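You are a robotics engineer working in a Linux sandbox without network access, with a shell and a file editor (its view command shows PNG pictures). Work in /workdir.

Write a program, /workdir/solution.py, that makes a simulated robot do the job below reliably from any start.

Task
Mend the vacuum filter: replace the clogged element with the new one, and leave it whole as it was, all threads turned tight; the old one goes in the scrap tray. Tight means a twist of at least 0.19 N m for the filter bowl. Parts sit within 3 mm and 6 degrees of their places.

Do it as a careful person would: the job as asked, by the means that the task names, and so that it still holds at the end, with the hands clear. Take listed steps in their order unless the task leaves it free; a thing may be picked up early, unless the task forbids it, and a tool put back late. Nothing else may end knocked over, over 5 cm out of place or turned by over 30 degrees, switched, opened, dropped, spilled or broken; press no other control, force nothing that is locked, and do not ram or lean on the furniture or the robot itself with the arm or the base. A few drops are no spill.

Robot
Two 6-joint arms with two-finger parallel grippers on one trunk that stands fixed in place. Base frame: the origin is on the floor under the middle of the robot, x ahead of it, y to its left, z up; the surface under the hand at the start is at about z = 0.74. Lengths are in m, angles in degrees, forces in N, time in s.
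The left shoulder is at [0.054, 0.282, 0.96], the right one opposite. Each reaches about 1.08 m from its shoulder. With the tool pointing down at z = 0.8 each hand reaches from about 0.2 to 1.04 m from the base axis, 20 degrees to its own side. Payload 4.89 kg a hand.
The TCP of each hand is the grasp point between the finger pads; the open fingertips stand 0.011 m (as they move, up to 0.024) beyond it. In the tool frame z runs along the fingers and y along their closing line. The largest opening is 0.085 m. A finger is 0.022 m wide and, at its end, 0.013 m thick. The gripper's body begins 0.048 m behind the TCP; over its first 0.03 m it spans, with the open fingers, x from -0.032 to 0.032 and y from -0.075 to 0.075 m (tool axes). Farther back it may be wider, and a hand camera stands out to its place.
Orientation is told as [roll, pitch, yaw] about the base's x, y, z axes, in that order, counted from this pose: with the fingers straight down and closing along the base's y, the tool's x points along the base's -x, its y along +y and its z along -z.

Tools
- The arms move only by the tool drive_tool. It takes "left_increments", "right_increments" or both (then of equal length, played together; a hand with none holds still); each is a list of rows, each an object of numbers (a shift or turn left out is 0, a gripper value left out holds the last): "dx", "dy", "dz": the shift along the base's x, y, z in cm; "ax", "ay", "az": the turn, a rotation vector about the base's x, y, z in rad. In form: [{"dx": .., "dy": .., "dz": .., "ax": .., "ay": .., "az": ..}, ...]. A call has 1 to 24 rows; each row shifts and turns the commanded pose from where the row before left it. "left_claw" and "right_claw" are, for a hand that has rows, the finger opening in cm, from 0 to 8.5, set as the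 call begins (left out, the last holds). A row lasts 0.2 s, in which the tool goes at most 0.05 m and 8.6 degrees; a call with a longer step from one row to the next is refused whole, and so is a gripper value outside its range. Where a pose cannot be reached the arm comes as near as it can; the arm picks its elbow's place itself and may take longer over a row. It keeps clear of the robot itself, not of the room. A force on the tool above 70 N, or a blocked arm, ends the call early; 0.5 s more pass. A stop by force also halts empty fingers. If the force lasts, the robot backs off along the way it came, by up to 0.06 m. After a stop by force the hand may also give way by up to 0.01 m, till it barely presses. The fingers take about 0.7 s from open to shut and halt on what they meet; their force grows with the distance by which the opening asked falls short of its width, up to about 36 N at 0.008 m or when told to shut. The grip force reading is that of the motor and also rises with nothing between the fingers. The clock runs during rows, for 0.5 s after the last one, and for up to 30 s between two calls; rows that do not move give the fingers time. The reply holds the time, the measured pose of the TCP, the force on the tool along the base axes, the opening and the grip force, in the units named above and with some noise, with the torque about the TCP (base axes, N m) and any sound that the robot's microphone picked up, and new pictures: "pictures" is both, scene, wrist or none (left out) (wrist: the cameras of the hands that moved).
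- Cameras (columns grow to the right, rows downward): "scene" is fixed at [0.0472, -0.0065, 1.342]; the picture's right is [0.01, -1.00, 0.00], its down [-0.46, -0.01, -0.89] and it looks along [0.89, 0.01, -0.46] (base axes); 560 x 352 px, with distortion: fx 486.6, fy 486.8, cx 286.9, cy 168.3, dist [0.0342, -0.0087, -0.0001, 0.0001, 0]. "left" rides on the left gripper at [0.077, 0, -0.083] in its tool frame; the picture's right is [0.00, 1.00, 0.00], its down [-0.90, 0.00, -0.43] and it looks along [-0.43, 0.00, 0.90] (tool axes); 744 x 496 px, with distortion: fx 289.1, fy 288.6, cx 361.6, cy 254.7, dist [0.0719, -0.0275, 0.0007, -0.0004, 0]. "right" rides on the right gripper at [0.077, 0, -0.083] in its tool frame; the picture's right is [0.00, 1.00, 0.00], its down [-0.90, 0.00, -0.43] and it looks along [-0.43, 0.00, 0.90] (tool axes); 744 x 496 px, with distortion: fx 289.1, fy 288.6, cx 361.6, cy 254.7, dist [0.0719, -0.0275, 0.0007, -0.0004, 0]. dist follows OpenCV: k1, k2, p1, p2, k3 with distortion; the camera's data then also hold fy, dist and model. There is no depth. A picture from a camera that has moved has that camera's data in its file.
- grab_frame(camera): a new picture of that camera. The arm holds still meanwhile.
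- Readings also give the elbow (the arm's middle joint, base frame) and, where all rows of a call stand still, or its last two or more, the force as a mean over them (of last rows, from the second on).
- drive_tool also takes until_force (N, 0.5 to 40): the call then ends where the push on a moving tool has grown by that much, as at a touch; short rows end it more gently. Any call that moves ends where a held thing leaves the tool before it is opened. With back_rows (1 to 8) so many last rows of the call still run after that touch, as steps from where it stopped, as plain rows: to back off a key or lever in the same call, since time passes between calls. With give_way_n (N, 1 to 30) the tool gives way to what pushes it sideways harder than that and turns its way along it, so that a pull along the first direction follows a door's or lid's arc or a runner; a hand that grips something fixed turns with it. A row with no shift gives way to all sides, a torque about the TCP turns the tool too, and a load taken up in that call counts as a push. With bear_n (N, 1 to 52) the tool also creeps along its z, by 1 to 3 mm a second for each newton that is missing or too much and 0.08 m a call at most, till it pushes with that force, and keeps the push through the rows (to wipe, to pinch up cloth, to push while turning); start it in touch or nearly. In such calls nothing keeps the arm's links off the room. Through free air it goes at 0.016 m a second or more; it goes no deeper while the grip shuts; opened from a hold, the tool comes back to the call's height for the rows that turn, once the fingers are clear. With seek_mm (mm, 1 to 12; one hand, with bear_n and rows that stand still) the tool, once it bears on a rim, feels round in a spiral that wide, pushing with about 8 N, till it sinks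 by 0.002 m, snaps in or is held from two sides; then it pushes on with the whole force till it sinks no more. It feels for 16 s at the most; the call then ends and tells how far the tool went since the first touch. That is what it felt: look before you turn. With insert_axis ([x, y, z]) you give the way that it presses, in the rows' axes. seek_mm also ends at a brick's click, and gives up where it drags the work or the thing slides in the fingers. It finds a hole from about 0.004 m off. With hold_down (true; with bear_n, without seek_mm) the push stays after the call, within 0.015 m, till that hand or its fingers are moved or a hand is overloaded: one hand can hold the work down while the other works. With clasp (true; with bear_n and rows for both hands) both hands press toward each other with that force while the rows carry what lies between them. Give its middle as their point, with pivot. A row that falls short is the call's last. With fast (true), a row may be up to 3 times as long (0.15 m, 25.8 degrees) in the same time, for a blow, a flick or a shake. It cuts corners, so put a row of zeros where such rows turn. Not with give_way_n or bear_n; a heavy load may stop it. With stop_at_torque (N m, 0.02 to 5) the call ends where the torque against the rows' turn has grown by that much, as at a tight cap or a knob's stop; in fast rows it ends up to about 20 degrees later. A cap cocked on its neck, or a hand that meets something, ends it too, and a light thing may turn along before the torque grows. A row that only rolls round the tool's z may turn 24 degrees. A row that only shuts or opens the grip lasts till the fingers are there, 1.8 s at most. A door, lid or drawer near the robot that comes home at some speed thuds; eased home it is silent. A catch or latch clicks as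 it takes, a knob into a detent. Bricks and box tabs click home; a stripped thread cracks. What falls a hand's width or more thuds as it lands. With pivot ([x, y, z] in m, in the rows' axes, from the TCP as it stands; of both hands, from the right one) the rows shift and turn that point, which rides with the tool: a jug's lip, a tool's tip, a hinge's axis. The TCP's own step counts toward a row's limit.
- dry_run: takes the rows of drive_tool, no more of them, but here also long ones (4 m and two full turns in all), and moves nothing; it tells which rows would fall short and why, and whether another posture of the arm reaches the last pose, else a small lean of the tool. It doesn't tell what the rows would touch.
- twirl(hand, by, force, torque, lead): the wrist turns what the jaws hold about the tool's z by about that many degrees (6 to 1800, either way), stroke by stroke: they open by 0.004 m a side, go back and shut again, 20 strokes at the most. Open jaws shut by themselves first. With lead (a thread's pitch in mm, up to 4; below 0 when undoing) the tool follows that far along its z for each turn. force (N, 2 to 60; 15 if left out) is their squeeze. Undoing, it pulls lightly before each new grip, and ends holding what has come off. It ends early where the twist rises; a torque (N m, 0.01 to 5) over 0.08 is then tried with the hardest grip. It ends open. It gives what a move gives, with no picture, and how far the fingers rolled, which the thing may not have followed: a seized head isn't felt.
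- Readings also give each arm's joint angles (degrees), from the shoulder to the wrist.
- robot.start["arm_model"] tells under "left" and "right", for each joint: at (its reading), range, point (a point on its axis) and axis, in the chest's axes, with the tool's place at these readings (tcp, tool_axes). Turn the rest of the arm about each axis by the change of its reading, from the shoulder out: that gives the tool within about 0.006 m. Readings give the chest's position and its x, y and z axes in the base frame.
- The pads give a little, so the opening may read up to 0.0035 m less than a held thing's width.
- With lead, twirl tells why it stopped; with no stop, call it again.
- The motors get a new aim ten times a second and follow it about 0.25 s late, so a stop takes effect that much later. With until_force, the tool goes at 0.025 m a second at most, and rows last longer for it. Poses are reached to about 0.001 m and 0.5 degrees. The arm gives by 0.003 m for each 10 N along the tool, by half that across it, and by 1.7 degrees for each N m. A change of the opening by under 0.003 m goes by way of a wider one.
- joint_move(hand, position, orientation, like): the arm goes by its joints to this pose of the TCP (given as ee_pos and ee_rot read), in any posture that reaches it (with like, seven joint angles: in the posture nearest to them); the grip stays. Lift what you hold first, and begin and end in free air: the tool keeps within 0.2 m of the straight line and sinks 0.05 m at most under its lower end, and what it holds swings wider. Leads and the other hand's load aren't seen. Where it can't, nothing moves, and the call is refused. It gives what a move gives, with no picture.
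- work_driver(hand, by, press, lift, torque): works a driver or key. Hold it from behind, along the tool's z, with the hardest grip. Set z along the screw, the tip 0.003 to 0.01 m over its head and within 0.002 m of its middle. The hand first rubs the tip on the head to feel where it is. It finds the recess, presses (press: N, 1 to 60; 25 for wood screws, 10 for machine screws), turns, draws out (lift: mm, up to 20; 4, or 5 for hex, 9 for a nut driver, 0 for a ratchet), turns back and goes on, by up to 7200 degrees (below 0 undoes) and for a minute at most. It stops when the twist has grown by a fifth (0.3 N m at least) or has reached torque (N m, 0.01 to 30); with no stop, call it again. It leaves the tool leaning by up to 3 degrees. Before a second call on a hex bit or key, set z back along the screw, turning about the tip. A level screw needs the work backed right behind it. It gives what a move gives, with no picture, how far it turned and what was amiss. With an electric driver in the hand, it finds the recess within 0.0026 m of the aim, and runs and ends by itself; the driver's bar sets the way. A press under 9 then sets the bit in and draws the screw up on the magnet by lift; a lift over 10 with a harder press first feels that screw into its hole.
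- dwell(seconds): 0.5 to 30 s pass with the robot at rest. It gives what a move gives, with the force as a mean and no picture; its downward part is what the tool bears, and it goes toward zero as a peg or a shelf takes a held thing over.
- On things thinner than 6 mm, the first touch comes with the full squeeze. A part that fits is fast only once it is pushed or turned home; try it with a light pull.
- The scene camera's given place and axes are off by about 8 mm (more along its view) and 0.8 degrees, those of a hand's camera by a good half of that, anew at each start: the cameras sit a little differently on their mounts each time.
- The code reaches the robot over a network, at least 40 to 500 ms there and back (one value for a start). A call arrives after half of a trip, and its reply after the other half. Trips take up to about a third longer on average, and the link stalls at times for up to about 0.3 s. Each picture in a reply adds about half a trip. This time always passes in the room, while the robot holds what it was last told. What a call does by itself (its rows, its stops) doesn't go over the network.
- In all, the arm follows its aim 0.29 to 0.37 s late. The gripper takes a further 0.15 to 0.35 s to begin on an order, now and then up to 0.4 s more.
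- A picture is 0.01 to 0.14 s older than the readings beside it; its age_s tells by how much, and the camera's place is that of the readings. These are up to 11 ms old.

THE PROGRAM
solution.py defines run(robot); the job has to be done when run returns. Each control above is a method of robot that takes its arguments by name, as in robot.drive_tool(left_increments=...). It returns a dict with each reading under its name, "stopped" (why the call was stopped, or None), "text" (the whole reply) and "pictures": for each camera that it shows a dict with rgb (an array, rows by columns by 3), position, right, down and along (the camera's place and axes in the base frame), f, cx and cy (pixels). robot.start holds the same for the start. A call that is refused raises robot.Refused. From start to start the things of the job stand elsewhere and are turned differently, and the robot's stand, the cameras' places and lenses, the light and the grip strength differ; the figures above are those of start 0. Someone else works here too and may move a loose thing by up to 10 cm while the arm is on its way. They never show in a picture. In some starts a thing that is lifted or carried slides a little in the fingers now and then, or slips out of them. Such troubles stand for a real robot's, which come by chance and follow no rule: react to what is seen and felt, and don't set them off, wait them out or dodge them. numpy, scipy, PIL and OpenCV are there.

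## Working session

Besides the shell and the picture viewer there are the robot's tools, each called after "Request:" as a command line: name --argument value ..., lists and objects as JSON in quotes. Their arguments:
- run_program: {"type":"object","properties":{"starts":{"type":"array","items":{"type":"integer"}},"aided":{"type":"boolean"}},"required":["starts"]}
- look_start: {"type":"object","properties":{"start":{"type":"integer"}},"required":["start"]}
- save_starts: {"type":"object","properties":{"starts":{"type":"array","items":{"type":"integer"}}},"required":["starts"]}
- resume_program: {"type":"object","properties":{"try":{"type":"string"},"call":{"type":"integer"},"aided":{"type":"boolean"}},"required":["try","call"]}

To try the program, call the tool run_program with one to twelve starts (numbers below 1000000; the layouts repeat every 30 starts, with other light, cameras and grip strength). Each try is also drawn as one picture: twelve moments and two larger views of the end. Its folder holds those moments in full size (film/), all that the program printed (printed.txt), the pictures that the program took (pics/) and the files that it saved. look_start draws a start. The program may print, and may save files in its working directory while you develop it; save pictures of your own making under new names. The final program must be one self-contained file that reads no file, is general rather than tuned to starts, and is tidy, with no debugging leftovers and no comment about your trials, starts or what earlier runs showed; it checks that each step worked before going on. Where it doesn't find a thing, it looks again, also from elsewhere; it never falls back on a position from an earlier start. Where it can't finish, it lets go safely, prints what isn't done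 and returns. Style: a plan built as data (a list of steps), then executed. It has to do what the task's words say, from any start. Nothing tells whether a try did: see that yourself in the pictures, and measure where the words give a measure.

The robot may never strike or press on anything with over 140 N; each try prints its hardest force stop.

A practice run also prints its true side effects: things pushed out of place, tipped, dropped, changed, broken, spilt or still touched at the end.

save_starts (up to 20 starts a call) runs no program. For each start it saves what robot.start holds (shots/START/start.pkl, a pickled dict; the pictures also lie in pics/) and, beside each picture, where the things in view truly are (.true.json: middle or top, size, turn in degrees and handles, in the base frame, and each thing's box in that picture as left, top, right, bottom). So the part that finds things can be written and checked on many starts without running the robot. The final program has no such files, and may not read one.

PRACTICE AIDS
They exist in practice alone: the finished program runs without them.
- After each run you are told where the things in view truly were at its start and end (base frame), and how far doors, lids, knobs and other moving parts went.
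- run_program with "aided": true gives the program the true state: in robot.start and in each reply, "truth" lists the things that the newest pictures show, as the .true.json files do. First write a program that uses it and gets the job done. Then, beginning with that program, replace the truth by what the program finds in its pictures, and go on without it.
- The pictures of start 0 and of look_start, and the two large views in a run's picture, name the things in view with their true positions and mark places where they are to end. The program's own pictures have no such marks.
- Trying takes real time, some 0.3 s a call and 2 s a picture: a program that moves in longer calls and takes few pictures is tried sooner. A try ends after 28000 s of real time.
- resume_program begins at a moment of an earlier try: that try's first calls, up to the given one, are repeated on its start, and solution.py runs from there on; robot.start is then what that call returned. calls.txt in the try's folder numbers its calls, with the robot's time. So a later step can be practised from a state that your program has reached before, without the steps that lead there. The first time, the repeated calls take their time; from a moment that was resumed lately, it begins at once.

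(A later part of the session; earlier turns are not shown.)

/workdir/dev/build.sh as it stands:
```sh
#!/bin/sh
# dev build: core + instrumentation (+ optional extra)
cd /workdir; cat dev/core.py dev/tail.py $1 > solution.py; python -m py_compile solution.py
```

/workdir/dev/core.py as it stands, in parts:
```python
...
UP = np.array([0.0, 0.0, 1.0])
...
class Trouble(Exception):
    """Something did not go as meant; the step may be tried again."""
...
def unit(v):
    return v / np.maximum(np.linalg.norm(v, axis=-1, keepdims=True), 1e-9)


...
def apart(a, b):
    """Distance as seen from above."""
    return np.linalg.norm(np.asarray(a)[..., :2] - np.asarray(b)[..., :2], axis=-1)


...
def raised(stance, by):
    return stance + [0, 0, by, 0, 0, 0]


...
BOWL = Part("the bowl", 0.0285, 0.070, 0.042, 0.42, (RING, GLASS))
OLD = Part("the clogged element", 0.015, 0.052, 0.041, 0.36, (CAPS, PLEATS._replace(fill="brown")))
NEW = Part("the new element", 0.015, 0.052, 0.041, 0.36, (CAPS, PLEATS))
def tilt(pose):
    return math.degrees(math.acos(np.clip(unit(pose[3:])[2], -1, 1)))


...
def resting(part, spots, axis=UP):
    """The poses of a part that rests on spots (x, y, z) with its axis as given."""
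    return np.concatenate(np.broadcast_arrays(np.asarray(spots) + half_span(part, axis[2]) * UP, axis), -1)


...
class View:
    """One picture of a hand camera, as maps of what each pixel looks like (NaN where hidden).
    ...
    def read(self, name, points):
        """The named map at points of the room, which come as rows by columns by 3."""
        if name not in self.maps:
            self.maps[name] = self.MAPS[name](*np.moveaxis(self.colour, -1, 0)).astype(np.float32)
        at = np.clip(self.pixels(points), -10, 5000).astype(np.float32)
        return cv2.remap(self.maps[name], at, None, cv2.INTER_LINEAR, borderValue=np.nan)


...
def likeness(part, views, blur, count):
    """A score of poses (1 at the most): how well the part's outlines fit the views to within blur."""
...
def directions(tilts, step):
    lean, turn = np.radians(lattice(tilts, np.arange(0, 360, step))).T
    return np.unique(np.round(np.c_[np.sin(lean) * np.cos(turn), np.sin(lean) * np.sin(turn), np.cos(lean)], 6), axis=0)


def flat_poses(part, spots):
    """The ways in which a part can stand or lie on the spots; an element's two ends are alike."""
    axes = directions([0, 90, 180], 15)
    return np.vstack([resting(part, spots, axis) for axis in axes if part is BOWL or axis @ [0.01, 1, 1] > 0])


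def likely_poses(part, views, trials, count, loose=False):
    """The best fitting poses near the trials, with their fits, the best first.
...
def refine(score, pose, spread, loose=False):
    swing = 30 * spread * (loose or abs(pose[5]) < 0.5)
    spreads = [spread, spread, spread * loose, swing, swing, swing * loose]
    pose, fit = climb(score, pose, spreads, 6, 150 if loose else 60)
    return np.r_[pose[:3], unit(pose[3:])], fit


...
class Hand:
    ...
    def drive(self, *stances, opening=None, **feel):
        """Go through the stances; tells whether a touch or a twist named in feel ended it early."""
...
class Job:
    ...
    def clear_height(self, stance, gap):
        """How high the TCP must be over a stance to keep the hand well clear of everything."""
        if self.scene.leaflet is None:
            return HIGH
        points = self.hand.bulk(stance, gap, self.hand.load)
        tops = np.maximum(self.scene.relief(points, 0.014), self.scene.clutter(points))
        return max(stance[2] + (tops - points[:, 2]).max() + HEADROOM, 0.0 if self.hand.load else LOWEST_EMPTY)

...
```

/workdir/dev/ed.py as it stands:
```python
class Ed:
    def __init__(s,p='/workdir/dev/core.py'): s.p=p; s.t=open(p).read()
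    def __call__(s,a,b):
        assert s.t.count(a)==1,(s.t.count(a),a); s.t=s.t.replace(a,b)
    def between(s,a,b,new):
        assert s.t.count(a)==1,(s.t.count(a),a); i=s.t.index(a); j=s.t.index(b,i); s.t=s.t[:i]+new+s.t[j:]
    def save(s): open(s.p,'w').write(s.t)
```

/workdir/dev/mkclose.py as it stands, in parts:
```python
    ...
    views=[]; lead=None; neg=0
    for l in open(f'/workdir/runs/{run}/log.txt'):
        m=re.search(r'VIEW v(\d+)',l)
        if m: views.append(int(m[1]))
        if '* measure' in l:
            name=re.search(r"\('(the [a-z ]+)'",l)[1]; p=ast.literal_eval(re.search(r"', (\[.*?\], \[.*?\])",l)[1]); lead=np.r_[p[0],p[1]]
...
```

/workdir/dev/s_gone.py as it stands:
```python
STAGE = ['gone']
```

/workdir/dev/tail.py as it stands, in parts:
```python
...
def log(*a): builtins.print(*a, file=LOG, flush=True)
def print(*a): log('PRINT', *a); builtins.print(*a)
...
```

```bash
cd /workdir/dev; cat > /tmp/fit2.py <<'EOF'
import sys,glob,pickle,re
exec(open('/workdir/dev/core.py').read())
class FH(Hand):
    def __init__(s): s.mount=np.zeros(6); s.tints=[]
    position=axes=gap=load=None
def load(f):
    h=FH(); d=pickle.load(open(f,'rb')); p=dict(d['pic']); p['rgb']=cv2.imdecode(p['jpg'],1)
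    h.position,h.axes,h.gap,h.load,h.mount=d['pos'],d['R'],d['gap'],None,d['mount']
    h.tints=list(d['tints']); return View(p,h)
P={p.name:p for p in (BOWL,OLD,NEW)}
for run in sys.argv[1:]:
    vs=[]
    for l in open(f'/workdir/runs/{run}/log.txt'):
        m=re.search(r'VIEW (v\d+)',l)
        if m: vs.append(m[1])
        if '* measure' in l:
            t=eval(l[l.index('('):]); part=P[t[0]]; pose=np.r_[t[1],t[2]]; pose[3:]=unit(pose[3:])
            if t[4]<60 and t[6]>0.5: continue
            views=[load(f'/workdir/runs/{run}/{v}.pkl') for v in vs[-2:]]
            sharp=likeness(part,views,0.0013,32)
            p2,f2=refine(sharp,pose,0.0012,True)
            true=t[8] and np.linalg.norm(np.array(t[8][0])-pose[:3])<0.015
            print(run,vs[-1],part.name[4:7],'TRUE ' if true else 'false',t[6],t[4],'->',round(f2,2),round(tilt(p2)),np.round(p2[:3],3),t[8][:3] if true else '',flush=True)
EOF
ls ../runs | grep -E '^028|^027|^023' | xargs -P 6 -n 1 ./py /tmp/fit2.py > /tmp/fit2.txt; grep TRUE /tmp/fit2.txt | sort | cut -c1-170; echo; grep false /tmp/fit2.txt | sort -k8,8 -n -r | head -15; grep -c false /tmp/fit2.txt
```

```text
023_start106 v014 bow TRUE  0.65 90 -> 0.81 93 [ 0.839 -0.156  0.766] ([0.838, -0.155, 0.768], 'tilt', 92)
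023_start107 v030 bow TRUE  0.74 90 -> 0.76 91 [ 0.458 -0.189  0.767] ([0.458, -0.19, 0.768], 'tilt', 92)
023_start109 v014 bow TRUE  0.66 90 -> 0.73 92 [ 0.458 -0.266  0.766] ([0.458, -0.267, 0.768], 'tilt', 92)
023_start109 v018 bow TRUE  0.65 90 -> 0.77 94 [ 0.401 -0.156  0.766] ([0.4, -0.156, 0.768], 'tilt', 92)
023_start120 v014 bow TRUE  0.65 90 -> 0.7 92 [ 0.657 -0.148  0.767] ([0.658, -0.147, 0.768], 'tilt', 92)
023_start122 v030 bow TRUE  0.68 90 -> 0.73 92 [ 0.488 -0.073  0.767] ([0.488, -0.071, 0.768], 'tilt', 92)
023_start124 v014 bow TRUE  0.72 90 -> 0.76 92 [ 0.384 -0.161  0.767] ([0.384, -0.16, 0.768], 'tilt', 92)
028_start50 v016 bow TRUE  0.71 90 -> 0.76 92 [ 0.438 -0.162  0.77 ] ([0.438, -0.161, 0.768], 'tilt', 92)
028_start50 v021 bow TRUE  0.51 90 -> 0.66 97 [ 0.384 -0.087  0.767] ([0.384, -0.087, 0.771], 'tilt', 100)
028_start50 v026 bow TRUE  0.66 90 -> 0.74 93 [ 0.372 -0.109  0.764] ([0.372, -0.107, 0.767], 'tilt', 92)
028_start52 v016 bow TRUE  0.61 90 -> 0.66 92 [ 0.488 -0.157  0.769] ([0.488, -0.156, 0.768], 'tilt', 92)
028_start52 v021 bow TRUE  0.56 90 -> 0.74 99 [ 0.441 -0.099  0.77 ] ([0.441, -0.098, 0.77], 'tilt', 98)
028_start55 v016 bow TRUE  0.69 90 -> 0.74 93 [ 0.525 -0.142  0.769] ([0.524, -0.141, 0.768], 'tilt', 92)
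028_start55 v021 bow TRUE  0.44 90 -> 0.62 100 [0.478 0.085 0.769] ([0.477, 0.084, 0.771], 'tilt', 100)
028_start55 v024 bow TRUE  0.42 90 -> 0.61 100 [0.477 0.086 0.771] ([0.477, 0.084, 0.771], 'tilt', 100)
028_start55 v027 bow TRUE  0.45 90 -> 0.53 96 [0.479 0.084 0.769] ([0.477, 0.084, 0.771], 'tilt', 100)
028_start55 v030 bow TRUE  0.43 90 -> 0.62 100 [0.477 0.085 0.77 ] ([0.477, 0.084, 0.771], 'tilt', 100)
028_start55 v033 bow TRUE  0.45 90 -> 0.56 97 [0.477 0.086 0.769] ([0.477, 0.084, 0.771], 'tilt', 100)
028_start55 v036 bow TRUE  0.45 90 -> 0.64 100 [0.478 0.085 0.769] ([0.477, 0.084, 0.771], 'tilt', 100)
028_start56 v016 bow TRUE  0.7 90 -> 0.79 92 [ 0.517 -0.082  0.765] ([0.516, -0.08, 0.768], 'tilt', 92)
028_start56 v021 bow TRUE  0.48 90 -> 0.66 97 [ 0.387 -0.09   0.769] ([0.387, -0.089, 0.771], 'tilt', 100)
028_start57 v016 bow TRUE  0.7 90 -> 0.74 92 [ 0.443 -0.262  0.766] ([0.443, -0.261, 0.768], 'tilt', 92)
028_start57 v021 bow TRUE  0.52 90 -> 0.7 101 [ 0.437 -0.014  0.77 ] ([0.439, -0.016, 0.771], 'tilt', 100)
028_start58 v016 bow TRUE  0.72 90 -> 0.78 92 [ 0.437 -0.201  0.766] ([0.437, -0.201, 0.768], 'tilt', 92)
028_start58 v021 bow TRUE  0.5 90 -> 0.57 96 [ 0.432 -0.134  0.772] ([0.433, -0.133, 0.771], 'tilt', 100)

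023_start105 v028 clo false 0.39 17 -> 0.39 17 [ 0.812 -0.55   0.768] 
023_start105 v022 clo false 0.37 26 -> 0.38 23 [ 0.533 -0.168  0.764] 
023_start109 v156 bow false 0.35 25 -> 0.36 25 [ 0.772 -0.485  0.77 ] 
023_start109 v170 bow false 0.24 90 -> 0.35 92 [ 0.368 -0.015  0.805] 
027_start26 v227 bow false 0.26 90 -> 0.33 92 [ 0.368 -0.012  0.807] 
027_start26 v093 bow false 0.24 90 -> 0.32 96 [ 0.364 -0.016  0.808] 
023_start109 v040 bow false 0.23 90 -> 0.31 93 [ 0.366 -0.015  0.806] 
027_start26 v137 bow false 0.28 36 -> 0.3 38 [ 0.775 -0.485  0.769] 
027_start26 v039 bow false 0.29 30 -> 0.29 30 [ 0.774 -0.488  0.776] 
023_start109 v106 bow false 0.22 90 -> 0.29 98 [ 0.361 -0.019  0.813] 
027_start26 v009 bow false 0.22 90 -> 0.28 90 [ 0.367 -0.012  0.807] 
023_start109 v196 bow false 0.23 90 -> 0.28 96 [ 0.364 -0.026  0.812] 
023_start109 v178 bow false 0.31 0 -> 0.28 4 [ 0.778 -0.496  0.771] 
027_start26 v015 bow false 0.23 90 -> 0.27 91 [ 0.368 -0.017  0.807] 
023_start109 v164 bow false 0.26 58 -> 0.27 57 [0.356 0.018 0.838] 
148
```

```bash
cd /workdir/dev; ./py - <<'EOF'
from ed import Ed
e=Ed()
e.between('''    flat = flat_poses(part, spots)
    perched''','''    alike = ''','''    def best(trials, loose, *others):
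        poses = [pose for pose, _ in likely_poses(part, views, trials, 4, loose)[:2]]
        return max((refine(sharp, pose, 0.0012, loose) for pose in (*poses, *others)), key=lambda each: each[1])

    sharp = likeness(part, views, 0.0013, 32)
    perched = np.vstack([resting(part, spots + lift * UP, axis)
                         for lift, axis in product((0.0, 0.013), directions([0, 30, 55], 30))])
    rested, rested_fit = best(flat_poses(part, spots), False)
    leaning, leaning_fit = best(perched, True, rested)
''')
e('''        lift = self.clear_height(self.hand.aim, self.hand.gap) - self.hand.aim[2]
        if lift > 0.003:
            self.hand.drive(raised(self.hand.aim, lift))
''','''        """Go straight up to the clear height; a load is eased up, since it may catch."""
        hand = self.hand
        lift = self.clear_height(hand.aim, hand.gap) - hand.aim[2]
        if lift > 0.003 and hand.drive(raised(hand.aim, lift), **({"until_force": 10} if hand.load else {})):
            raise Trouble(f"{hand.load.part.name} caught on something on its way up")
''')
e('''        self.misses.append((pose, stance[3]))
        if fit < 0.2 or apart(now, pose) > 0.005:
            raise Trouble(f"{part.name} is no longer seen where it was")
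        shift = (now - pose) / 3
        pose, stance = pose + shift, stance + shift
''','''        measured_twice = any(apart(pose, where) < 0.004 for where, _ in self.misses[-1:])
        self.misses.append((pose, stance[3]))
        if fit > 0.2 and apart(now, pose) < 0.005:
            pose, stance = pose + (now - pose) / 3, stance + (now - pose) / 3
        elif not measured_twice:
            raise Trouble(f"{part.name} is no longer seen where it was")
''')
e.save()
EOF
echo "STAGE = ['hook','wall','wall']" > s_mix.py; sh build.sh "dev/stage.py dev/s_mix.py"
```

```text
(no output)
```

Request:
run_program --starts '[80,81,82,83,84,85,86,87,88,89]' --aided true

```text
start 80: the program ran to its end; ended at 564 s after 309 calls; force stops 0; side effects: none; picture: runs/029_start80/film.png
truly, at the start (base frame, m): new element middle [0.351, -0.194, 0.766], turned 23.0 degrees; filter bowl middle [0.385, 0.0, 0.817], turned -90.0 degrees; clogged element middle [0.385, 0.0, 0.808], turned -90.0 degrees; scrap top [0.365, 0.235, 0.744], turned -90.0 degrees; filter leaflet middle [0.631, 0.107, 0.873], turned -93.0 degrees; white sensor block middle [0.615, -0.32, 0.749], turned 12.0 degrees; wet pulp pot middle [0.415, -0.34, 0.756], turned -103.0 degrees; scrap tray middle [0.365, 0.235, 0.757], turned -90.0 degrees
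truly, at the end (base frame, m): new element middle [0.385, 0.0, 0.808], turned 12.0 degrees; filter bowl middle [0.385, 0.0, 0.817], turned -4.0 degrees; clogged element middle [0.368, 0.239, 0.77], turned -82.0 degrees; scrap top [0.365, 0.235, 0.744], turned -90.0 degrees; wet pulp pot middle [0.415, -0.34, 0.756], turned -103.0 degrees; scrap tray middle [0.365, 0.235, 0.757], turned -90.0 degrees; white sensor block middle [0.615, -0.32, 0.749], turned 12.0 degrees; filter leaflet middle [0.631, 0.107, 0.873], turned -93.0 degrees
Trouble while trying to stage: staged.
Done: the new element is in, the old one in the tray, the bowl tight at 0.31 N m.

start 81: the program ran to its end; ended at 606 s after 313 calls; force stops 0; side effects: none; picture: runs/029_start81/film.png
truly, at the start (base frame, m): new element middle [0.692, -0.047, 0.766], turned 50.0 degrees; filter bowl middle [0.767, -0.131, 0.817], turned -135.0 degrees; clogged element middle [0.767, -0.131, 0.808], turned -135.0 degrees; scrap top [0.919, 0.049, 0.744], turned -135.0 degrees; wet pulp pot middle [0.548, -0.393, 0.756], turned -148.0 degrees; scrap tray middle [0.919, 0.049, 0.757], turned -135.0 degrees; white sensor block middle [0.703, -0.52, 0.749], turned -33.0 degrees
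truly, at the end (base frame, m): new element middle [0.768, -0.131, 0.808], turned 50.0 degrees; filter bowl middle [0.767, -0.131, 0.817], turned 152.0 degrees; clogged element middle [0.889, 0.045, 0.77], turned -134.0 degrees; scrap top [0.919, 0.049, 0.744], turned -135.0 degrees; wet pulp pot middle [0.548, -0.393, 0.756], turned -148.0 degrees
Trouble while trying to stage: staged.
Done: the new element is in, the old one in the tray, the bowl tight at 0.33 N m.

start 82: the program ran to its end; ended at 551 s after 305 calls; force stops 0; side effects: none; picture: runs/029_start82/film.png
truly, at the start (base frame, m): new element middle [0.532, -0.075, 0.766], turned -1.0 degrees; filter bowl middle [0.435, 0.0, 0.817], turned -90.0 degrees; clogged element middle [0.435, 0.0, 0.808], turned -90.0 degrees; scrap top [0.415, 0.235, 0.744], turned -90.0 degrees; white sensor block middle [0.665, -0.32, 0.749], turned 12.0 degrees; wet pulp pot middle [0.465, -0.34, 0.756], turned -103.0 degrees; scrap tray middle [0.415, 0.235, 0.757], turned -90.0 degrees; filter leaflet middle [0.737, 0.051, 0.873], turned -71.0 degrees; paint brush middle [0.855, -0.42, 0.748], turned -110.0 degrees
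truly, at the end (base frame, m): new element middle [0.435, 0.0, 0.808], turned -1.0 degrees; filter bowl middle [0.435, 0.0, 0.817], turned -174.0 degrees; clogged element middle [0.416, 0.23, 0.77], turned -90.0 degrees; scrap top [0.415, 0.235, 0.744], turned -90.0 degrees; wet pulp pot middle [0.465, -0.34, 0.756], turned -103.0 degrees; scrap tray middle [0.415, 0.235, 0.757], turned -90.0 degrees; white sensor block middle [0.665, -0.32, 0.749], turned 12.0 degrees
Trouble while trying to stage: staged.
Done: the new element is in, the old one in the tray, the bowl tight at 0.32 N m.

start 83: the program ran to its end; ended at 599 s after 370 calls; force stops 0; side effects: none; picture: runs/029_start83/film.png
truly, at the start (base frame, m): new element middle [0.347, -0.19, 0.766], turned 32.0 degrees; filter bowl middle [0.385, 0.0, 0.817], turned -90.0 degrees; clogged element middle [0.385, 0.0, 0.808], turned -90.0 degrees; scrap top [0.365, 0.235, 0.744], turned -90.0 degrees; white sensor block middle [0.615, -0.32, 0.749], turned 12.0 degrees; wet pulp pot middle [0.415, -0.34, 0.756], turned -103.0 degrees; filter leaflet middle [0.71, 0.092, 0.873], turned -106.0 degrees; scrap tray middle [0.365, 0.235, 0.757], turned -90.0 degrees; paint brush middle [0.805, -0.42, 0.748], turned -110.0 degrees
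truly, at the end (base frame, m): new element middle [0.385, 0.0, 0.808], turned 32.0 degrees; filter bowl middle [0.385, 0.0, 0.817], turned 106.0 degrees; clogged element middle [0.366, 0.235, 0.77], turned -90.0 degrees; scrap top [0.365, 0.235, 0.744], turned -90.0 degrees; wet pulp pot middle [0.415, -0.34, 0.756], turned -103.0 degrees; scrap tray middle [0.365, 0.235, 0.757], turned -90.0 degrees; white sensor block middle [0.615, -0.32, 0.749], turned 12.0 degrees
Trouble while trying to stage: staged.
Done: the new element is in, the old one in the tray, the bowl tight at 0.32 N m.

start 84: the program ran to its end; ended at 533 s after 287 calls; force stops 0; side effects: none; picture: runs/029_start84/film.png
truly, at the start (base frame, m): new element middle [0.372, -0.241, 0.766], turned 103.0 degrees; filter bowl middle [0.385, 0.0, 0.817], turned -90.0 degrees; clogged element middle [0.385, 0.0, 0.808], turned -90.0 degrees; scrap top [0.365, 0.235, 0.744], turned -90.0 degrees; white sensor block middle [0.615, -0.32, 0.749], turned 12.0 degrees; wet pulp pot middle [0.415, -0.34, 0.756], turned -103.0 degrees; filter leaflet middle [0.562, -0.049, 0.873], turned -93.0 degrees; scrap tray middle [0.365, 0.235, 0.757], turned -90.0 degrees; paint brush middle [0.805, -0.42, 0.748], turned -110.0 degrees
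truly, at the end (base frame, m): new element middle [0.385, 0.0, 0.808], turned 105.0 degrees; filter bowl middle [0.385, 0.0, 0.817], turned -3.0 degrees; clogged element middle [0.368, 0.237, 0.77], turned -89.0 degrees; scrap top [0.365, 0.235, 0.744], turned -90.0 degrees; wet pulp pot middle [0.415, -0.34, 0.756], turned -103.0 degrees; scrap tray middle [0.365, 0.235, 0.757], turned -90.0 degrees; white sensor block middle [0.615, -0.32, 0.749], turned 12.0 degrees; filter leaflet middle [0.562, -0.049, 0.873], turned -93.0 degrees
Trouble while trying to stage: the bowl slipped out of the fingers.
Done: the new element is in, the old one in the tray, the bowl tight at 0.33 N m.

start 85: the program ran to its end; ended at 695 s after 382 calls; force stops 0; side effects: none; picture: runs/029_start85/film.png
truly, at the start (base frame, m): new element middle [0.4, -0.142, 0.766], turned -169.0 degrees; filter bowl middle [0.485, 0.0, 0.817], turned -90.0 degrees; clogged element middle [0.485, 0.0, 0.808], turned -90.0 degrees; scrap top [0.465, 0.235, 0.744], turned -90.0 degrees; wet pulp pot middle [0.515, -0.34, 0.756], turned -103.0 degrees; white sensor block middle [0.715, -0.32, 0.749], turned 12.0 degrees; filter leaflet middle [0.753, 0.056, 0.873], turned -96.0 degrees; scrap tray middle [0.465, 0.235, 0.757], turned -90.0 degrees
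truly, at the end (base frame, m): new element middle [0.485, 0.0, 0.808], turned -177.0 degrees; filter bowl middle [0.485, 0.0, 0.817], turned 148.0 degrees; clogged element middle [0.466, 0.231, 0.77], turned -90.0 degrees; scrap top [0.465, 0.235, 0.744], turned -90.0 degrees; wet pulp pot middle [0.515, -0.34, 0.756], turned -103.0 degrees; scrap tray middle [0.465, 0.235, 0.757], turned -90.0 degrees
Trouble while trying to stage: staged.
Done: the new element is in, the old one in the tray, the bowl tight at 0.31 N m.

start 86: the program ran to its end; ended at 632 s after 364 calls; force stops 0; side effects: none; picture: runs/029_start86/film.png
truly, at the start (base frame, m): new element middle [0.524, 0.016, 0.766], turned -170.0 degrees; filter bowl middle [0.385, 0.0, 0.817], turned -90.0 degrees; clogged element middle [0.385, 0.0, 0.808], turned -90.0 degrees; scrap top [0.365, 0.235, 0.744], turned -90.0 degrees; filter leaflet middle [0.687, 0.025, 0.873], turned -88.0 degrees; white sensor block middle [0.615, -0.32, 0.749], turned 12.0 degrees; wet pulp pot middle [0.415, -0.34, 0.756], turned -103.0 degrees; scrap tray middle [0.365, 0.235, 0.757], turned -90.0 degrees
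truly, at the end (base frame, m): new element middle [0.385, 0.0, 0.808], turned -169.0 degrees; filter bowl middle [0.385, 0.0, 0.817], turned -4.0 degrees; clogged element middle [0.368, 0.233, 0.77], turned -90.0 degrees; scrap top [0.365, 0.235, 0.744], turned -90.0 degrees; wet pulp pot middle [0.415, -0.34, 0.756], turned -103.0 degrees; scrap tray middle [0.365, 0.235, 0.757], turned -90.0 degrees; white sensor block middle [0.615, -0.32, 0.749], turned 12.0 degrees
Trouble while trying to stage: staged.
Done: the new element is in, the old one in the tray, the bowl tight at 0.31 N m.

start 87: the program ran to its end; ended at 613 s after 368 calls; force stops 0; side effects: none; picture: runs/029_start87/film.png
truly, at the start (base frame, m): new element middle [0.53, -0.073, 0.766], turned 32.0 degrees; filter bowl middle [0.435, -0.1, 0.817], turned -90.0 degrees; clogged element middle [0.435, -0.1, 0.808], turned -90.0 degrees; scrap top [0.415, 0.135, 0.744], turned -90.0 degrees; white sensor block middle [0.665, -0.42, 0.749], turned 12.0 degrees; filter leaflet middle [0.698, 0.005, 0.873], turned -91.0 degrees; wet pulp pot middle [0.465, -0.44, 0.756], turned -103.0 degrees; paint brush middle [0.855, -0.52, 0.748], turned -110.0 degrees; scrap tray middle [0.415, 0.135, 0.757], turned -90.0 degrees
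truly, at the end (base frame, m): new element middle [0.435, -0.1, 0.808], turned 33.0 degrees; filter bowl middle [0.435, -0.1, 0.817], turned -174.0 degrees; clogged element middle [0.414, 0.138, 0.77], turned -90.0 degrees; scrap top [0.415, 0.135, 0.744], turned -90.0 degrees; wet pulp pot middle [0.465, -0.44, 0.756], turned -103.0 degrees; scrap tray middle [0.415, 0.135, 0.757], turned -90.0 degrees; white sensor block middle [0.665, -0.42, 0.749], turned 12.0 degrees
Trouble while trying to stage: staged.
Done: the new element is in, the old one in the tray, the bowl tight at 0.32 N m.

start 88: the program ran to its end; ended at 746 s after 410 calls; force stops 0; side effects: none; picture: runs/029_start88/film.png
truly, at the start (base frame, m): new element middle [0.478, 0.066, 0.766], turned 76.0 degrees; filter bowl middle [0.435, -0.05, 0.817], turned -90.0 degrees; clogged element middle [0.435, -0.05, 0.808], turned -90.0 degrees; scrap top [0.415, 0.185, 0.744], turned -90.0 degrees; filter leaflet middle [0.632, -0.008, 0.873], turned -97.0 degrees; scrap tray middle [0.415, 0.185, 0.757], turned -90.0 degrees; wet pulp pot middle [0.465, -0.39, 0.756], turned -103.0 degrees; white sensor block middle [0.665, -0.37, 0.749], turned 12.0 degrees
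truly, at the end (base frame, m): new element middle [0.435, -0.05, 0.808], turned 76.0 degrees; filter bowl middle [0.435, -0.05, 0.817], turned 177.0 degrees; clogged element middle [0.411, 0.188, 0.77], turned -91.0 degrees; scrap top [0.415, 0.185, 0.744], turned -90.0 degrees; wet pulp pot middle [0.465, -0.39, 0.756], turned -103.0 degrees; scrap tray middle [0.415, 0.185, 0.757], turned -90.0 degrees; white sensor block middle [0.665, -0.37, 0.749], turned 12.0 degrees
Trouble while trying to stage: staged.
Trouble while trying to unscrew the bowl and stand it aside: the bowl is no longer seen where it was.
Trouble while trying to seat the new element: the new element is no longer seen where it was.
Done: the new element is in, the old one in the tray, the bowl tight at 0.32 N m.

start 89: the program ran to its end; ended at 855 s after 400 calls; force stops 0; side effects: none; picture: runs/029_start89/film.png
truly, at the start (base frame, m): new element middle [0.337, -0.275, 0.766], turned -77.0 degrees; filter bowl middle [0.385, -0.05, 0.817], turned -90.0 degrees; clogged element middle [0.385, -0.05, 0.808], turned -90.0 degrees; scrap top [0.365, 0.185, 0.744], turned -90.0 degrees; white sensor block middle [0.615, -0.37, 0.749], turned 12.0 degrees; paint brush middle [0.805, -0.47, 0.748], turned -110.0 degrees; filter leaflet middle [0.658, -0.021, 0.873], turned -107.0 degrees; wet pulp pot middle [0.415, -0.39, 0.756], turned -103.0 degrees; scrap tray middle [0.365, 0.185, 0.757], turned -90.0 degrees
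truly, at the end (base frame, m): new element middle [0.385, -0.05, 0.808], turned -76.0 degrees; filter bowl middle [0.385, -0.05, 0.817], turned 4.0 degrees; clogged element middle [0.368, 0.189, 0.77], turned -90.0 degrees; scrap top [0.365, 0.185, 0.744], turned -90.0 degrees; wet pulp pot middle [0.415, -0.39, 0.756], turned -103.0 degrees; scrap tray middle [0.365, 0.185, 0.757], turned -90.0 degrees; white sensor block middle [0.615, -0.37, 0.749], turned 12.0 degrees
Trouble while trying to stage: staged.
Done: the new element is in, the old one in the tray, the bowl tight at 0.31 N m.
```

```bash
cd /workdir; grep -H "^STAGE " runs/029_*/log.txt | cut -c1-170; python3 - <<'EOF'
import glob,re,numpy as np
for f in sorted(glob.glob('/workdir/runs/029_*/log.txt')):
    rows=[]
    for l in open(f):
        m=re.search(r'p=(\[.*?\]) r=.* F=(\[.*?\])',l)
        if m: rows.append((np.linalg.norm(eval(m[2])),l.strip()[:170]))
    rows.sort(reverse=True); print(f[14:25],round(rows[0][0],1),rows[0][1])
EOF
echo "DEV['cap']=1200" >> dev/s_gone.py; sh dev/build.sh "dev/stage.py dev/s_gone.py"
```

```text
runs/029_start80/log.txt:STAGE wall
runs/029_start80/log.txt:STAGE at [ 0.75972253 -0.29893072  0.79       -0.00824856  0.          0.        ]
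runs/029_start81/log.txt:STAGE wall
runs/029_start81/log.txt:STAGE at [  0.83791525  -0.60021925   0.79       -44.94421045   0.
runs/029_start82/log.txt:STAGE wall
runs/029_start82/log.txt:STAGE at [ 0.83232341 -0.28972277  0.79       -0.40388287  0.          0.        ]
runs/029_start83/log.txt:STAGE hook
runs/029_start83/log.txt:STAGE side -1 0.038371957600296415
runs/029_start84/log.txt:STAGE wall
runs/029_start84/log.txt:STAGE at [ 0.75781793 -0.3134049   0.79       -0.55957465  0.          0.        ]
runs/029_start85/log.txt:STAGE hook
runs/029_start85/log.txt:STAGE side 1 0.0283179189322157
runs/029_start86/log.txt:STAGE hook
runs/029_start86/log.txt:STAGE side 1 0.025130720757005245
runs/029_start87/log.txt:STAGE hook
runs/029_start87/log.txt:STAGE side -1 0.024905551217171064
runs/029_start88/log.txt:STAGE hook
runs/029_start88/log.txt:STAGE side -1 0.03942689777592155
runs/029_start89/log.txt:STAGE wall
runs/029_start89/log.txt:STAGE at [ 0.76116423 -0.34426875  0.79        0.005214    0.          0.        ]
029_start80 7.7 49 r t=116.6 n=22  p=[0.3844, 0.0007, 0.8347] r=[-0.1, 0.1, 90.1] F=[-6.0, 4.8, -0.5] M=[-0.05, -0.08, -0.04] gap=0.0532
029_start81 23.5 66 r t=162.0 n=17  p=[0.664, -0.238, 0.823] r=[1.6, -0.4, -45.1] F=[6.0, 1.4, 22.7] M=[0.44, -0.23, -0.06] gap=0.0533
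029_start82 8.9 198 r t=342.6 n=8 {'insert_axis': [0, 0, -1], 'bear_n': 8} p=[0.4334, -0.0002, 0.8233] r=[-0.1, -0.1, -0.3] F=[-0.7, -2.8, 8.4] M=[0.01, 0.02, 0.01] gap=0.03
029_start83 8.5 263 r t=409.6 n=8 {'insert_axis': [0, 0, -1], 'bear_n': 8} p=[0.3848, 0.0002, 0.8244] r=[0.0, 0.0, 0.1] F=[-2.3, -0.9, 8.1] M=[0.04, 0.07, -0.02] gap=0.0303
029_start84 8.6 180 r t=318.7 n=8 {'insert_axis': [0, 0, -1], 'bear_n': 8} p=[0.3863, 0.001, 0.8388] r=[-0.1, -0.1, -0.6] F=[-1.3, -2.3, 8.2] M=[-0.16, 0.03, -0.02] gap=0.0289
029_start85 7.6 322 r t=550.2 n=8 {'insert_axis': [0, 0, -1], 'bear_n': 8} p=[0.4849, -0.0012, 0.8333] r=[0.0, 0.5, 0.4] F=[0.2, -1.0, 7.5] M=[-0.14, 0.14, 0.02] gap=0.053
029_start86 9.4 35 r t=69.5 n=22  p=[0.3853, 0.0005, 0.8348] r=[0.1, 0.1, 89.8] F=[5.8, 0.0, -7.4] M=[0.02, 0.04, -0.04] gap=0.0532
029_start87 10.3 260 r t=419.3 n=8 {'insert_axis': [0, 0, -1], 'bear_n': 8} p=[0.4355, -0.1005, 0.8232] r=[0.0, 0.1, -0.5] F=[1.4, -1.4, 10.1] M=[0.12, 0.01, 0.02] gap=0.0303
029_start88 7.6 347 r t=596.9 n=8 {'insert_axis': [0, 0, -1], 'bear_n': 8} p=[0.4361, -0.049, 0.8322] r=[0.1, -0.2, 0.5] F=[-1.7, -0.9, 7.4] M=[-0.03, 0.03, 0.0] gap=0.0522
029_start89 8.6 339 r t=705.3 n=8 {'insert_axis': [0, 0, -1], 'bear_n': 8} p=[0.385, -0.0498, 0.8333] r=[0.2, 0.0, 0.1] F=[-1.0, -1.5, 8.4] M=[-0.07, 0.06, 0.04] gap=0.0532
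```

Request:
run_program --starts '[116,110,111,119]' --aided true

```text
start 116: the program ran to its end; ended at 1390 s after 563 calls; force stops 0; side effects: vf bowl on the floor; picture: runs/030_start116/film.png
truly, at the start (base frame, m): new element middle [0.524, 0.016, 0.766], turned -170.0 degrees; filter bowl middle [0.385, 0.0, 0.817], turned -90.0 degrees; clogged element middle [0.385, 0.0, 0.808], turned -90.0 degrees; scrap top [0.365, 0.235, 0.744], turned -90.0 degrees; white sensor block middle [0.615, -0.32, 0.749], turned 12.0 degrees; filter leaflet middle [0.687, 0.024, 0.873], turned -88.0 degrees; paint brush middle [0.805, -0.42, 0.748], turned -110.0 degrees
truly, at the end (base frame, m): new element middle [0.524, 0.016, 0.766], turned -170.0 degrees; clogged element middle [0.385, 0.0, 0.808], turned -90.0 degrees; scrap top [0.365, 0.235, 0.744], turned -90.0 degrees; wet pulp pot middle [0.415, -0.34, 0.756], turned -103.0 degrees; scrap tray middle [0.365, 0.235, 0.757], turned -90.0 degrees; white sensor block middle [0.615, -0.32, 0.749], turned 12.0 degrees
Trouble while trying to stage: staged.
Trouble while trying to unscrew the bowl and stand it aside: the bowl was not found.
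Trouble while trying to unscrew the bowl and stand it aside: the bowl was not found.
Trouble while trying to unscrew the bowl and stand it aside: the bowl was not found.
Not done: unscrew the bowl and stand it aside; stage; put the clogged element in the scrap tray; seat the new element; put the bowl back on its neck; screw the bowl tight; see that the clogged element is still in the tray.

start 110: the program ran to its end; ended at 1292 s after 585 calls; force stops 0; side effects: vf bowl on the floor; picture: runs/030_start110/film.png
truly, at the start (base frame, m): new element middle [0.351, -0.194, 0.766], turned 23.0 degrees; filter bowl middle [0.385, 0.0, 0.817], turned -90.0 degrees; clogged element middle [0.385, 0.0, 0.808], turned -90.0 degrees; scrap top [0.365, 0.235, 0.744], turned -90.0 degrees; filter leaflet middle [0.631, 0.107, 0.873], turned -93.0 degrees; scrap tray middle [0.365, 0.235, 0.757], turned -90.0 degrees; wet pulp pot middle [0.415, -0.34, 0.756], turned -103.0 degrees; white sensor block middle [0.615, -0.32, 0.749], turned 12.0 degrees
truly, at the end (base frame, m): new element middle [0.351, -0.194, 0.766], turned 23.0 degrees; clogged element middle [0.385, 0.0, 0.808], turned -90.0 degrees; scrap top [0.365, 0.235, 0.744], turned -90.0 degrees; wet pulp pot middle [0.415, -0.34, 0.756], turned -103.0 degrees; scrap tray middle [0.365, 0.235, 0.757], turned -90.0 degrees; white sensor block middle [0.615, -0.32, 0.749], turned 12.0 degrees; filter leaflet middle [0.631, 0.107, 0.873], turned -93.0 degrees
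Trouble while trying to stage: staged.
Trouble while trying to unscrew the bowl and stand it aside: the bowl was not found.
Trouble while trying to unscrew the bowl and stand it aside: the bowl was not found.
Trouble while trying to unscrew the bowl and stand it aside: the bowl was not found.
Not done: unscrew the bowl and stand it aside; stage; put the clogged element in the scrap tray; seat the new element; put the bowl back on its neck; screw the bowl tight; see that the clogged element is still in the tray.

start 111: the program ran to its end; ended at 660 s after 314 calls; force stops 0; side effects: none; picture: runs/030_start111/film.png
truly, at the start (base frame, m): new element middle [0.692, -0.047, 0.766], turned 50.0 degrees; filter bowl middle [0.767, -0.131, 0.817], turned -135.0 degrees; clogged element middle [0.767, -0.131, 0.808], turned -135.0 degrees; scrap top [0.919, 0.049, 0.744], turned -135.0 degrees; wet pulp pot middle [0.548, -0.393, 0.756], turned -148.0 degrees; scrap tray middle [0.919, 0.049, 0.757], turned -135.0 degrees; white sensor block middle [0.703, -0.52, 0.749], turned -33.0 degrees
truly, at the end (base frame, m): new element middle [0.767, -0.131, 0.808], turned 56.0 degrees; filter bowl middle [0.767, -0.131, 0.817], turned -37.0 degrees; clogged element middle [0.891, 0.042, 0.77], turned -135.0 degrees; scrap top [0.919, 0.049, 0.744], turned -135.0 degrees; wet pulp pot middle [0.548, -0.393, 0.756], turned -148.0 degrees
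Trouble while trying to stage: the right hand was held up: out of reach.
Done: the new element is in, the old one in the tray, the bowl tight at 0.33 N m.

start 119: the program ran to its end; ended at 1343 s after 611 calls; force stops 0; side effects: vf bowl on the floor; picture: runs/030_start119/film.png
truly, at the start (base frame, m): new element middle [0.337, -0.275, 0.766], turned -77.0 degrees; filter bowl middle [0.385, -0.05, 0.817], turned -90.0 degrees; clogged element middle [0.385, -0.05, 0.808], turned -90.0 degrees; scrap top [0.365, 0.185, 0.744], turned -90.0 degrees; white sensor block middle [0.615, -0.37, 0.749], turned 12.0 degrees; wet pulp pot middle [0.415, -0.39, 0.756], turned -103.0 degrees; filter leaflet middle [0.658, -0.022, 0.873], turned -107.0 degrees; paint brush middle [0.805, -0.47, 0.748], turned -110.0 degrees; scrap tray middle [0.365, 0.185, 0.757], turned -90.0 degrees
truly, at the end (base frame, m): new element middle [0.337, -0.275, 0.766], turned -77.0 degrees; clogged element middle [0.385, -0.05, 0.808], turned -90.0 degrees; scrap top [0.365, 0.185, 0.744], turned -90.0 degrees; wet pulp pot middle [0.415, -0.39, 0.756], turned -103.0 degrees; white sensor block middle [0.615, -0.37, 0.749], turned 12.0 degrees; scrap tray middle [0.365, 0.185, 0.757], turned -90.0 degrees
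Trouble while trying to stage: staged.
Trouble while trying to unscrew the bowl and stand it aside: the bowl was not found.
Trouble while trying to unscrew the bowl and stand it aside: the bowl was not found.
Trouble while trying to unscrew the bowl and stand it aside: the bowl was not found.
Not done: unscrew the bowl and stand it aside; stage; put the clogged element in the scrap tray; seat the new element; put the bowl back on its neck; screw the bowl tight; see that the clogged element is still in the tray.
```

```bash
cd /workdir; python3 - <<'EOF'
import glob,re,numpy as np
for f in sorted(glob.glob('/workdir/runs/030_*/log.txt')):
    rows=[]
    for l in open(f):
        m=re.search(r'p=(\[.*?\]) r=.* F=(\[.*?\])',l)
        if m: rows.append((np.linalg.norm(eval(m[2])),l.strip()[:170]))
    rows.sort(reverse=True); print(f[14:26],round(rows[0][0],1),rows[0][1])
EOF
n=$(grep -n "^  66 r" runs/029_start81/log.txt | cut -d: -f1); sed -n "$((n-16)),$((n+20))p" runs/029_start81/log.txt | cut -c1-220
```

```text
030_start110 6.5 55 r t=126.8 n=22  p=[0.3859, 0.0008, 0.8334] r=[-0.3, -0.1, 90.1] F=[0.5, 5.2, -3.9] M=[-0.03, -0.02, -0.04] gap=0.0535
030_start111 9.8 250 r t=494.3 n=8 {'insert_axis': [0, 0, -1], 'bear_n': 8} p=[0.767, -0.1305, 0.8323] r=[0.0, 0.0, -44.6] F=[-4.0, -2.1, 8.7] M=[-0.01, 0.08, 0.01] gap=0.0532
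030_start116 9.0 45 r t=119.1 n=22  p=[0.3846, 0.0005, 0.8352] r=[-0.2, -0.3, 89.9] F=[-8.3, 3.3, 1.1] M=[-0.08, -0.56, -0.01] gap=0.0535
030_start119 6.7 59 r t=153.2 n=2 {'right_claw': 0.0} p=[0.385, -0.0498, 0.8327] r=[-0.1, 0.0, -90.0] F=[-6.5, -0.7, 1.6] M=[0.02, -0.05, 0.02] gap=0.0533
  54 r t=129.2 n=22  p=[0.7679, -0.1319, 0.8334] r=[-0.2, 0.0, -135.1] F=[0.2, 0.0, 0.8] M=[0.02, 0.02, 0.04] gap=0.0723
  55 r t=131.7 n=2 {'right_claw': 0.0} p=[0.7678, -0.1318, 0.8333] r=[-0.2, 0.0, -135.0] F=[-0.6, -0.1, 0.6] M=[0.04, -0.02, -0.02] gap=0.0531
  56 r t=136.9 n=22  p=[0.7666, -0.1303, 0.8364] r=[-0.2, -0.1, 44.9] F=[-0.8, -1.0, 0.9] M=[-0.01, -0.03, -0.03] gap=0.0531
  57 r t=138.0 n=1 {'until_force': 6} p=[0.7666, -0.1303, 0.8364] r=[-0.2, -0.1, 44.9] F=[-1.1, -0.4, -1.3] M=[-0.05, 0.01, 0.0] gap=0.0531
      TEXT ['stopped in row 1 (right hand): TOUCH']
  58 r t=139.4 n=1 {'right_claw': 7.21} p=[0.7667, -0.1303, 0.8365] r=[-0.2, -0.1, 44.9] F=[-0.6, 0.5, 0.0] M=[0.05, 0.03, 0.0] gap=0.0723
  59 r t=144.7 n=22  p=[0.7679, -0.13, 0.8318] r=[-0.1, -0.2, -134.8] F=[-0.2, 0.1, -0.4] M=[0.0, 0.02, -0.01] gap=0.0723
  60 r t=147.3 n=2 {'right_claw': 0.0} p=[0.7679, -0.1299, 0.8318] r=[-0.1, -0.2, -134.8] F=[-0.7, -0.2, 0.0] M=[0.01, 0.0, -0.01] gap=0.0533
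  61 r t=152.6 n=22  p=[0.7667, -0.1307, 0.8339] r=[-0.1, -0.1, 45.2] F=[0.2, 0.8, 0.2] M=[0.01, 0.01, 0.06] gap=0.0533
  62 r t=153.8 n=1 {'until_force': 6} p=[0.766, -0.1303, 0.8458] r=[-0.2, -0.1, 45.0] F=[0.6, 0.4, -1.0] M=[0.01, 0.01, 0.01] gap=0.0533
   * take_up 0.0s ([0.0, 0.0, 0.007], [0.0, 0.0, -1.0])
>> put aside
  63 r t=156.9 n=3 {'until_force': 10} p=[0.767, -0.1303, 0.9032] r=[-0.2, -0.1, 45.0] F=[0.4, 0.2, -1.1] M=[-0.05, -0.01, 0.01] gap=0.0533
  64 VIEW v010
   * find_site 0.1s ('tray', [0.786, -0.098, -124.141], 0.03)
   * choose 0.4s (275, [0.66, -0.24, 0.782, -44.944, 0.0], 0.076, 'awk', np.float64(0.0))
  66 r t=162.0 n=17  p=[0.664, -0.238, 0.823] r=[1.6, -0.4, -45.1] F=[6.0, 1.4, 22.7] M=[0.44, -0.23, -0.06] gap=0.0533
  67 r t=163.3 n=1 {'until_force': 4} p=[0.6675, -0.2398, 0.8178] r=[1.7, -0.5, -45.3] F=[0.3, 0.4, -0.4] M=[0.04, 0.0, -0.02] gap=0.0537
      TEXT ['stopped in row 1 (right hand): TOUCH']
  68 r t=164.7 n=1 {'right_claw': 7.2700000000000005} p=[0.6676, -0.2396, 0.8182] r=[1.8, -0.5, -45.1] F=[0.2, 0.5, 1.0] M=[-0.01, -0.02, 0.03] gap=0.0723
  69 r t=165.9 n=2  p=[0.6675, -0.239, 0.8599] r=[1.8, -0.5, -45.1] F=[0.0, 0.6, -1.0] M=[0.0, 0.04, 0.01] gap=0.0723
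==== CHECK unscrew the bowl and stand it aside
   * choose 0.2s (28, [0.66, -0.24, 0.88, -89.944, 0.0], 0.085, 'awk', np.float64(0.0))
  71 r t=168.9 n=8 {'right_claw': 8.5} p=[0.6666, -0.2396, 0.8794] r=[1.7, -0.6, -0.2] F=[-0.9, -0.1, 0.7] M=[-0.01, -0.02, 0.02] gap=0.0851
  72 VIEW v011
  73 r t=172.9 n=14 {'right_claw': 8.5} p=[0.6671, -0.2395, 0.8799] r=[1.7, -0.4, -90.1] F=[-0.6, 0.3, -0.8] M=[-0.02, 0.03, -0.01] gap=0.0851
  74 VIEW v012
   * find_site 0.2s ('tray', [0.81, -0.083, 13.727], 0.05)
   * likely_poses 0.6s ('the bowl', 2106, [([0.678, -0.24, 0.775], 0, 0.74)])
   * likely_poses 1.0s ('the bowl', 4050, [([0.678, -0.239, 0.774], 2, 0.76)])
   * measure 2.1s ('the bowl', [0.6784, -0.2394, 0.775], [0.0, 0.0, 1.0], 'tilt', 0, 'fit', 0.65, 'TRUE', ([0.678, -0.24, 0.775], 'tilt', 0, 'yaw', 144.0))
   * choose 0.6s (28, [0.678, -0.239, 0.88, 0.056, 0.0], 0.085, 'awk', np.float64(0.0))
  76 r t=176.2 n=3 {'right_claw': 8.5} p=[0.6844, -0.2373, 0.8801] r=[1.7, -0.4, -90.0] F=[0.9, 0.1, 0.0] M=[0.01, -0.02, 0.03] gap=0.0851
  77 VIEW v013
  78 r t=180.2 n=14 {'right_claw': 8.5} p=[0.6852, -0.2376, 0.8803] r=[1.8, -0.5, 0.1] F=[-0.6, -0.4, 0.6] M=[0.01, 0.01, -0.01] gap=0.0851
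  79 VIEW v014
   * find_site 0.1s ('tray', [0.8, -0.061, 14.126], 0.04)
```

```bash
cd /workdir; cp dev/core.py solution.py; python3 -m py_compile solution.py && echo compiled; awk 'length>120{print FILENAME": "FNR}' solution.py; diff dev/solution_ok2.py solution.py; md5sum solution.py
```

```text
compiled
114c114
< FITTINGS_HALF, FITTINGS_TOP = (0.011, 0.074), 0.034
---
> FITTINGS_HALF, FITTINGS_TOP, FITTING_TIPS = (0.011, 0.074), 0.034, lattice([0], [-0.074, 0.074], [0.025])
119c119
< CLUTTER_TOP = 0.05
---
> CLUTTER_TOP, BOARD_ROOM = 0.05, 0.04
404c404,408
<     flat = flat_poses(part, spots)
---
>     def best(trials, loose, *others):
>         poses = [pose for pose, _ in likely_poses(part, views, trials, 4, loose)[:2]]
>         return max((refine(sharp, pose, 0.0012, loose) for pose in (*poses, *others)), key=lambda each: each[1])
> 
>     sharp = likeness(part, views, 0.0013, 32)
407,411c411,412
<     sharp, best = likeness(part, views, 0.0013, 32), []
<     for trials, loose in ((flat, False), (perched, True)):
<         fits = [refine(sharp, pose, 0.0012, loose) for pose, _ in likely_poses(part, views, trials, 4, loose)[:2]]
<         best.append(max(fits, key=lambda each: each[1]))
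<     (rested, rested_fit), (leaning, leaning_fit) = best
---
>     rested, rested_fit = best(flat_poses(part, spots), False)
>     leaning, leaning_fit = best(perched, True, rested)
423a425
>         self.backward, self.limit = np.zeros(3), math.inf
454a457,464
>     def find_limit(self):
>         """A board stands over the bench's far edge, so the hands must keep short of that."""
>         self.backward = to_world([0, 0, self.filter[2]], [[1, 0, -BENCH]])[0]
>         self.limit = (self.cells[self.inland() > 0] @ self.backward).max() - BOARD_ROOM
> 
>     def overshoot(self, points):
>         return max(0.0, (points @ self.backward).max() - self.limit)
> 
487a498,504
>     def way_out(self, part, pose):
>         """The shift that a part needs before it can be lifted: a fallen bowl may have a fitting in its mouth."""
>         tips, axis = to_world(self.filter, FITTING_TIPS) - pose[:3], pose[3:]
>         depths = tips @ axis + part.height / 2 + 0.01
>         inside = (np.linalg.norm(np.cross(tips, axis), axis=1) < part.radius) & (depths < 0.8 * part.height)
>         return (part is BOWL) * max(0.0, *depths * inside) * np.r_[axis[:2], max(axis[2], 0.0)]
> 
711,713c728,732
<         lift = self.clear_height(self.hand.aim, self.hand.gap) - self.hand.aim[2]
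<         if lift > 0.003:
<             self.hand.drive(raised(self.hand.aim, lift))
---
>         """Go straight up to the clear height; a load is eased up, since it may catch."""
>         hand = self.hand
>         lift = self.clear_height(hand.aim, hand.gap) - hand.aim[2]
>         if lift > 0.003 and hand.drive(raised(hand.aim, lift), **({"until_force": 10} if hand.load else {})):
>             raise Trouble(f"{hand.load.part.name} caught on something on its way up")
717c736
<         hand = self.hand
---
>         hand, scene, gap = self.hand, self.scene, max(self.hand.gap, opening or 0.0)
720c739,740
<         floor = [self.clear_height(stance, max(hand.gap, opening or 0.0)) for stance in path]
---
>         path[:, :3] -= [scene.overshoot(hand.bulk(stance, gap, hand.load)) * scene.backward for stance in path]
>         floor = [self.clear_height(stance, gap) for stance in path]
726,727c746,747
<         spare, scene = self.hand.spare_reach(stance), self.scene
<         if spare < 0:
---
>         scene, spare, points = self.scene, self.hand.spare_reach(stance), self.hand.bulk(stance, gap)
>         if spare < 0 or scene.overshoot(points):
729d748
<         points = self.hand.bulk(stance, gap)
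828a848
>         scene.find_limit()
938a959
>         measured_twice = any(apart(pose, where) < 0.004 for where, _ in self.misses[-1:])
940c961,963
<         if fit < 0.2 or apart(now, pose) > 0.005:
---
>         if fit > 0.2 and apart(now, pose) < 0.005:
>             pose, stance = pose + (now - pose) / 3, stance + (now - pose) / 3
>         elif not measured_twice:
942,943d964
<         shift = (now - pose) / 3
<         pose, stance = pose + shift, stance + shift
948c969,971
<         if hand.drive(raised(stance, 0.015), until_force=10):
---
>         stance[:3] += self.scene.way_out(part, pose)
>         if hand.drive(raised(stance, 0.003), raised(stance, 0.015), until_force=10):
>             hand.aim = hand.measured()
1107c1130
<     job, troubles = Job(robot), (Trouble, robot.Refused)
---
>     job, troubles, done = Job(robot), (Trouble, robot.Refused), set()
1110a1134
>         done -= {later for later in PLAN[number:] if later.details[:1] == step.details[:1]}
1112a1137
>                 done.add(step)
1126c1151,1154
<         print("Not done: " + "; ".join(step.goal for step in PLAN[number:]) + ".")
---
>         if job.is_clear():
>             done.add(PLAN[-1])
>     if len(done) < len(PLAN):
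>         print("Not done: " + "; ".join(step.goal for step in PLAN if step not in done) + ".")
f3f235914d7edd1884c1d4d6c0161b91  solution.py
```

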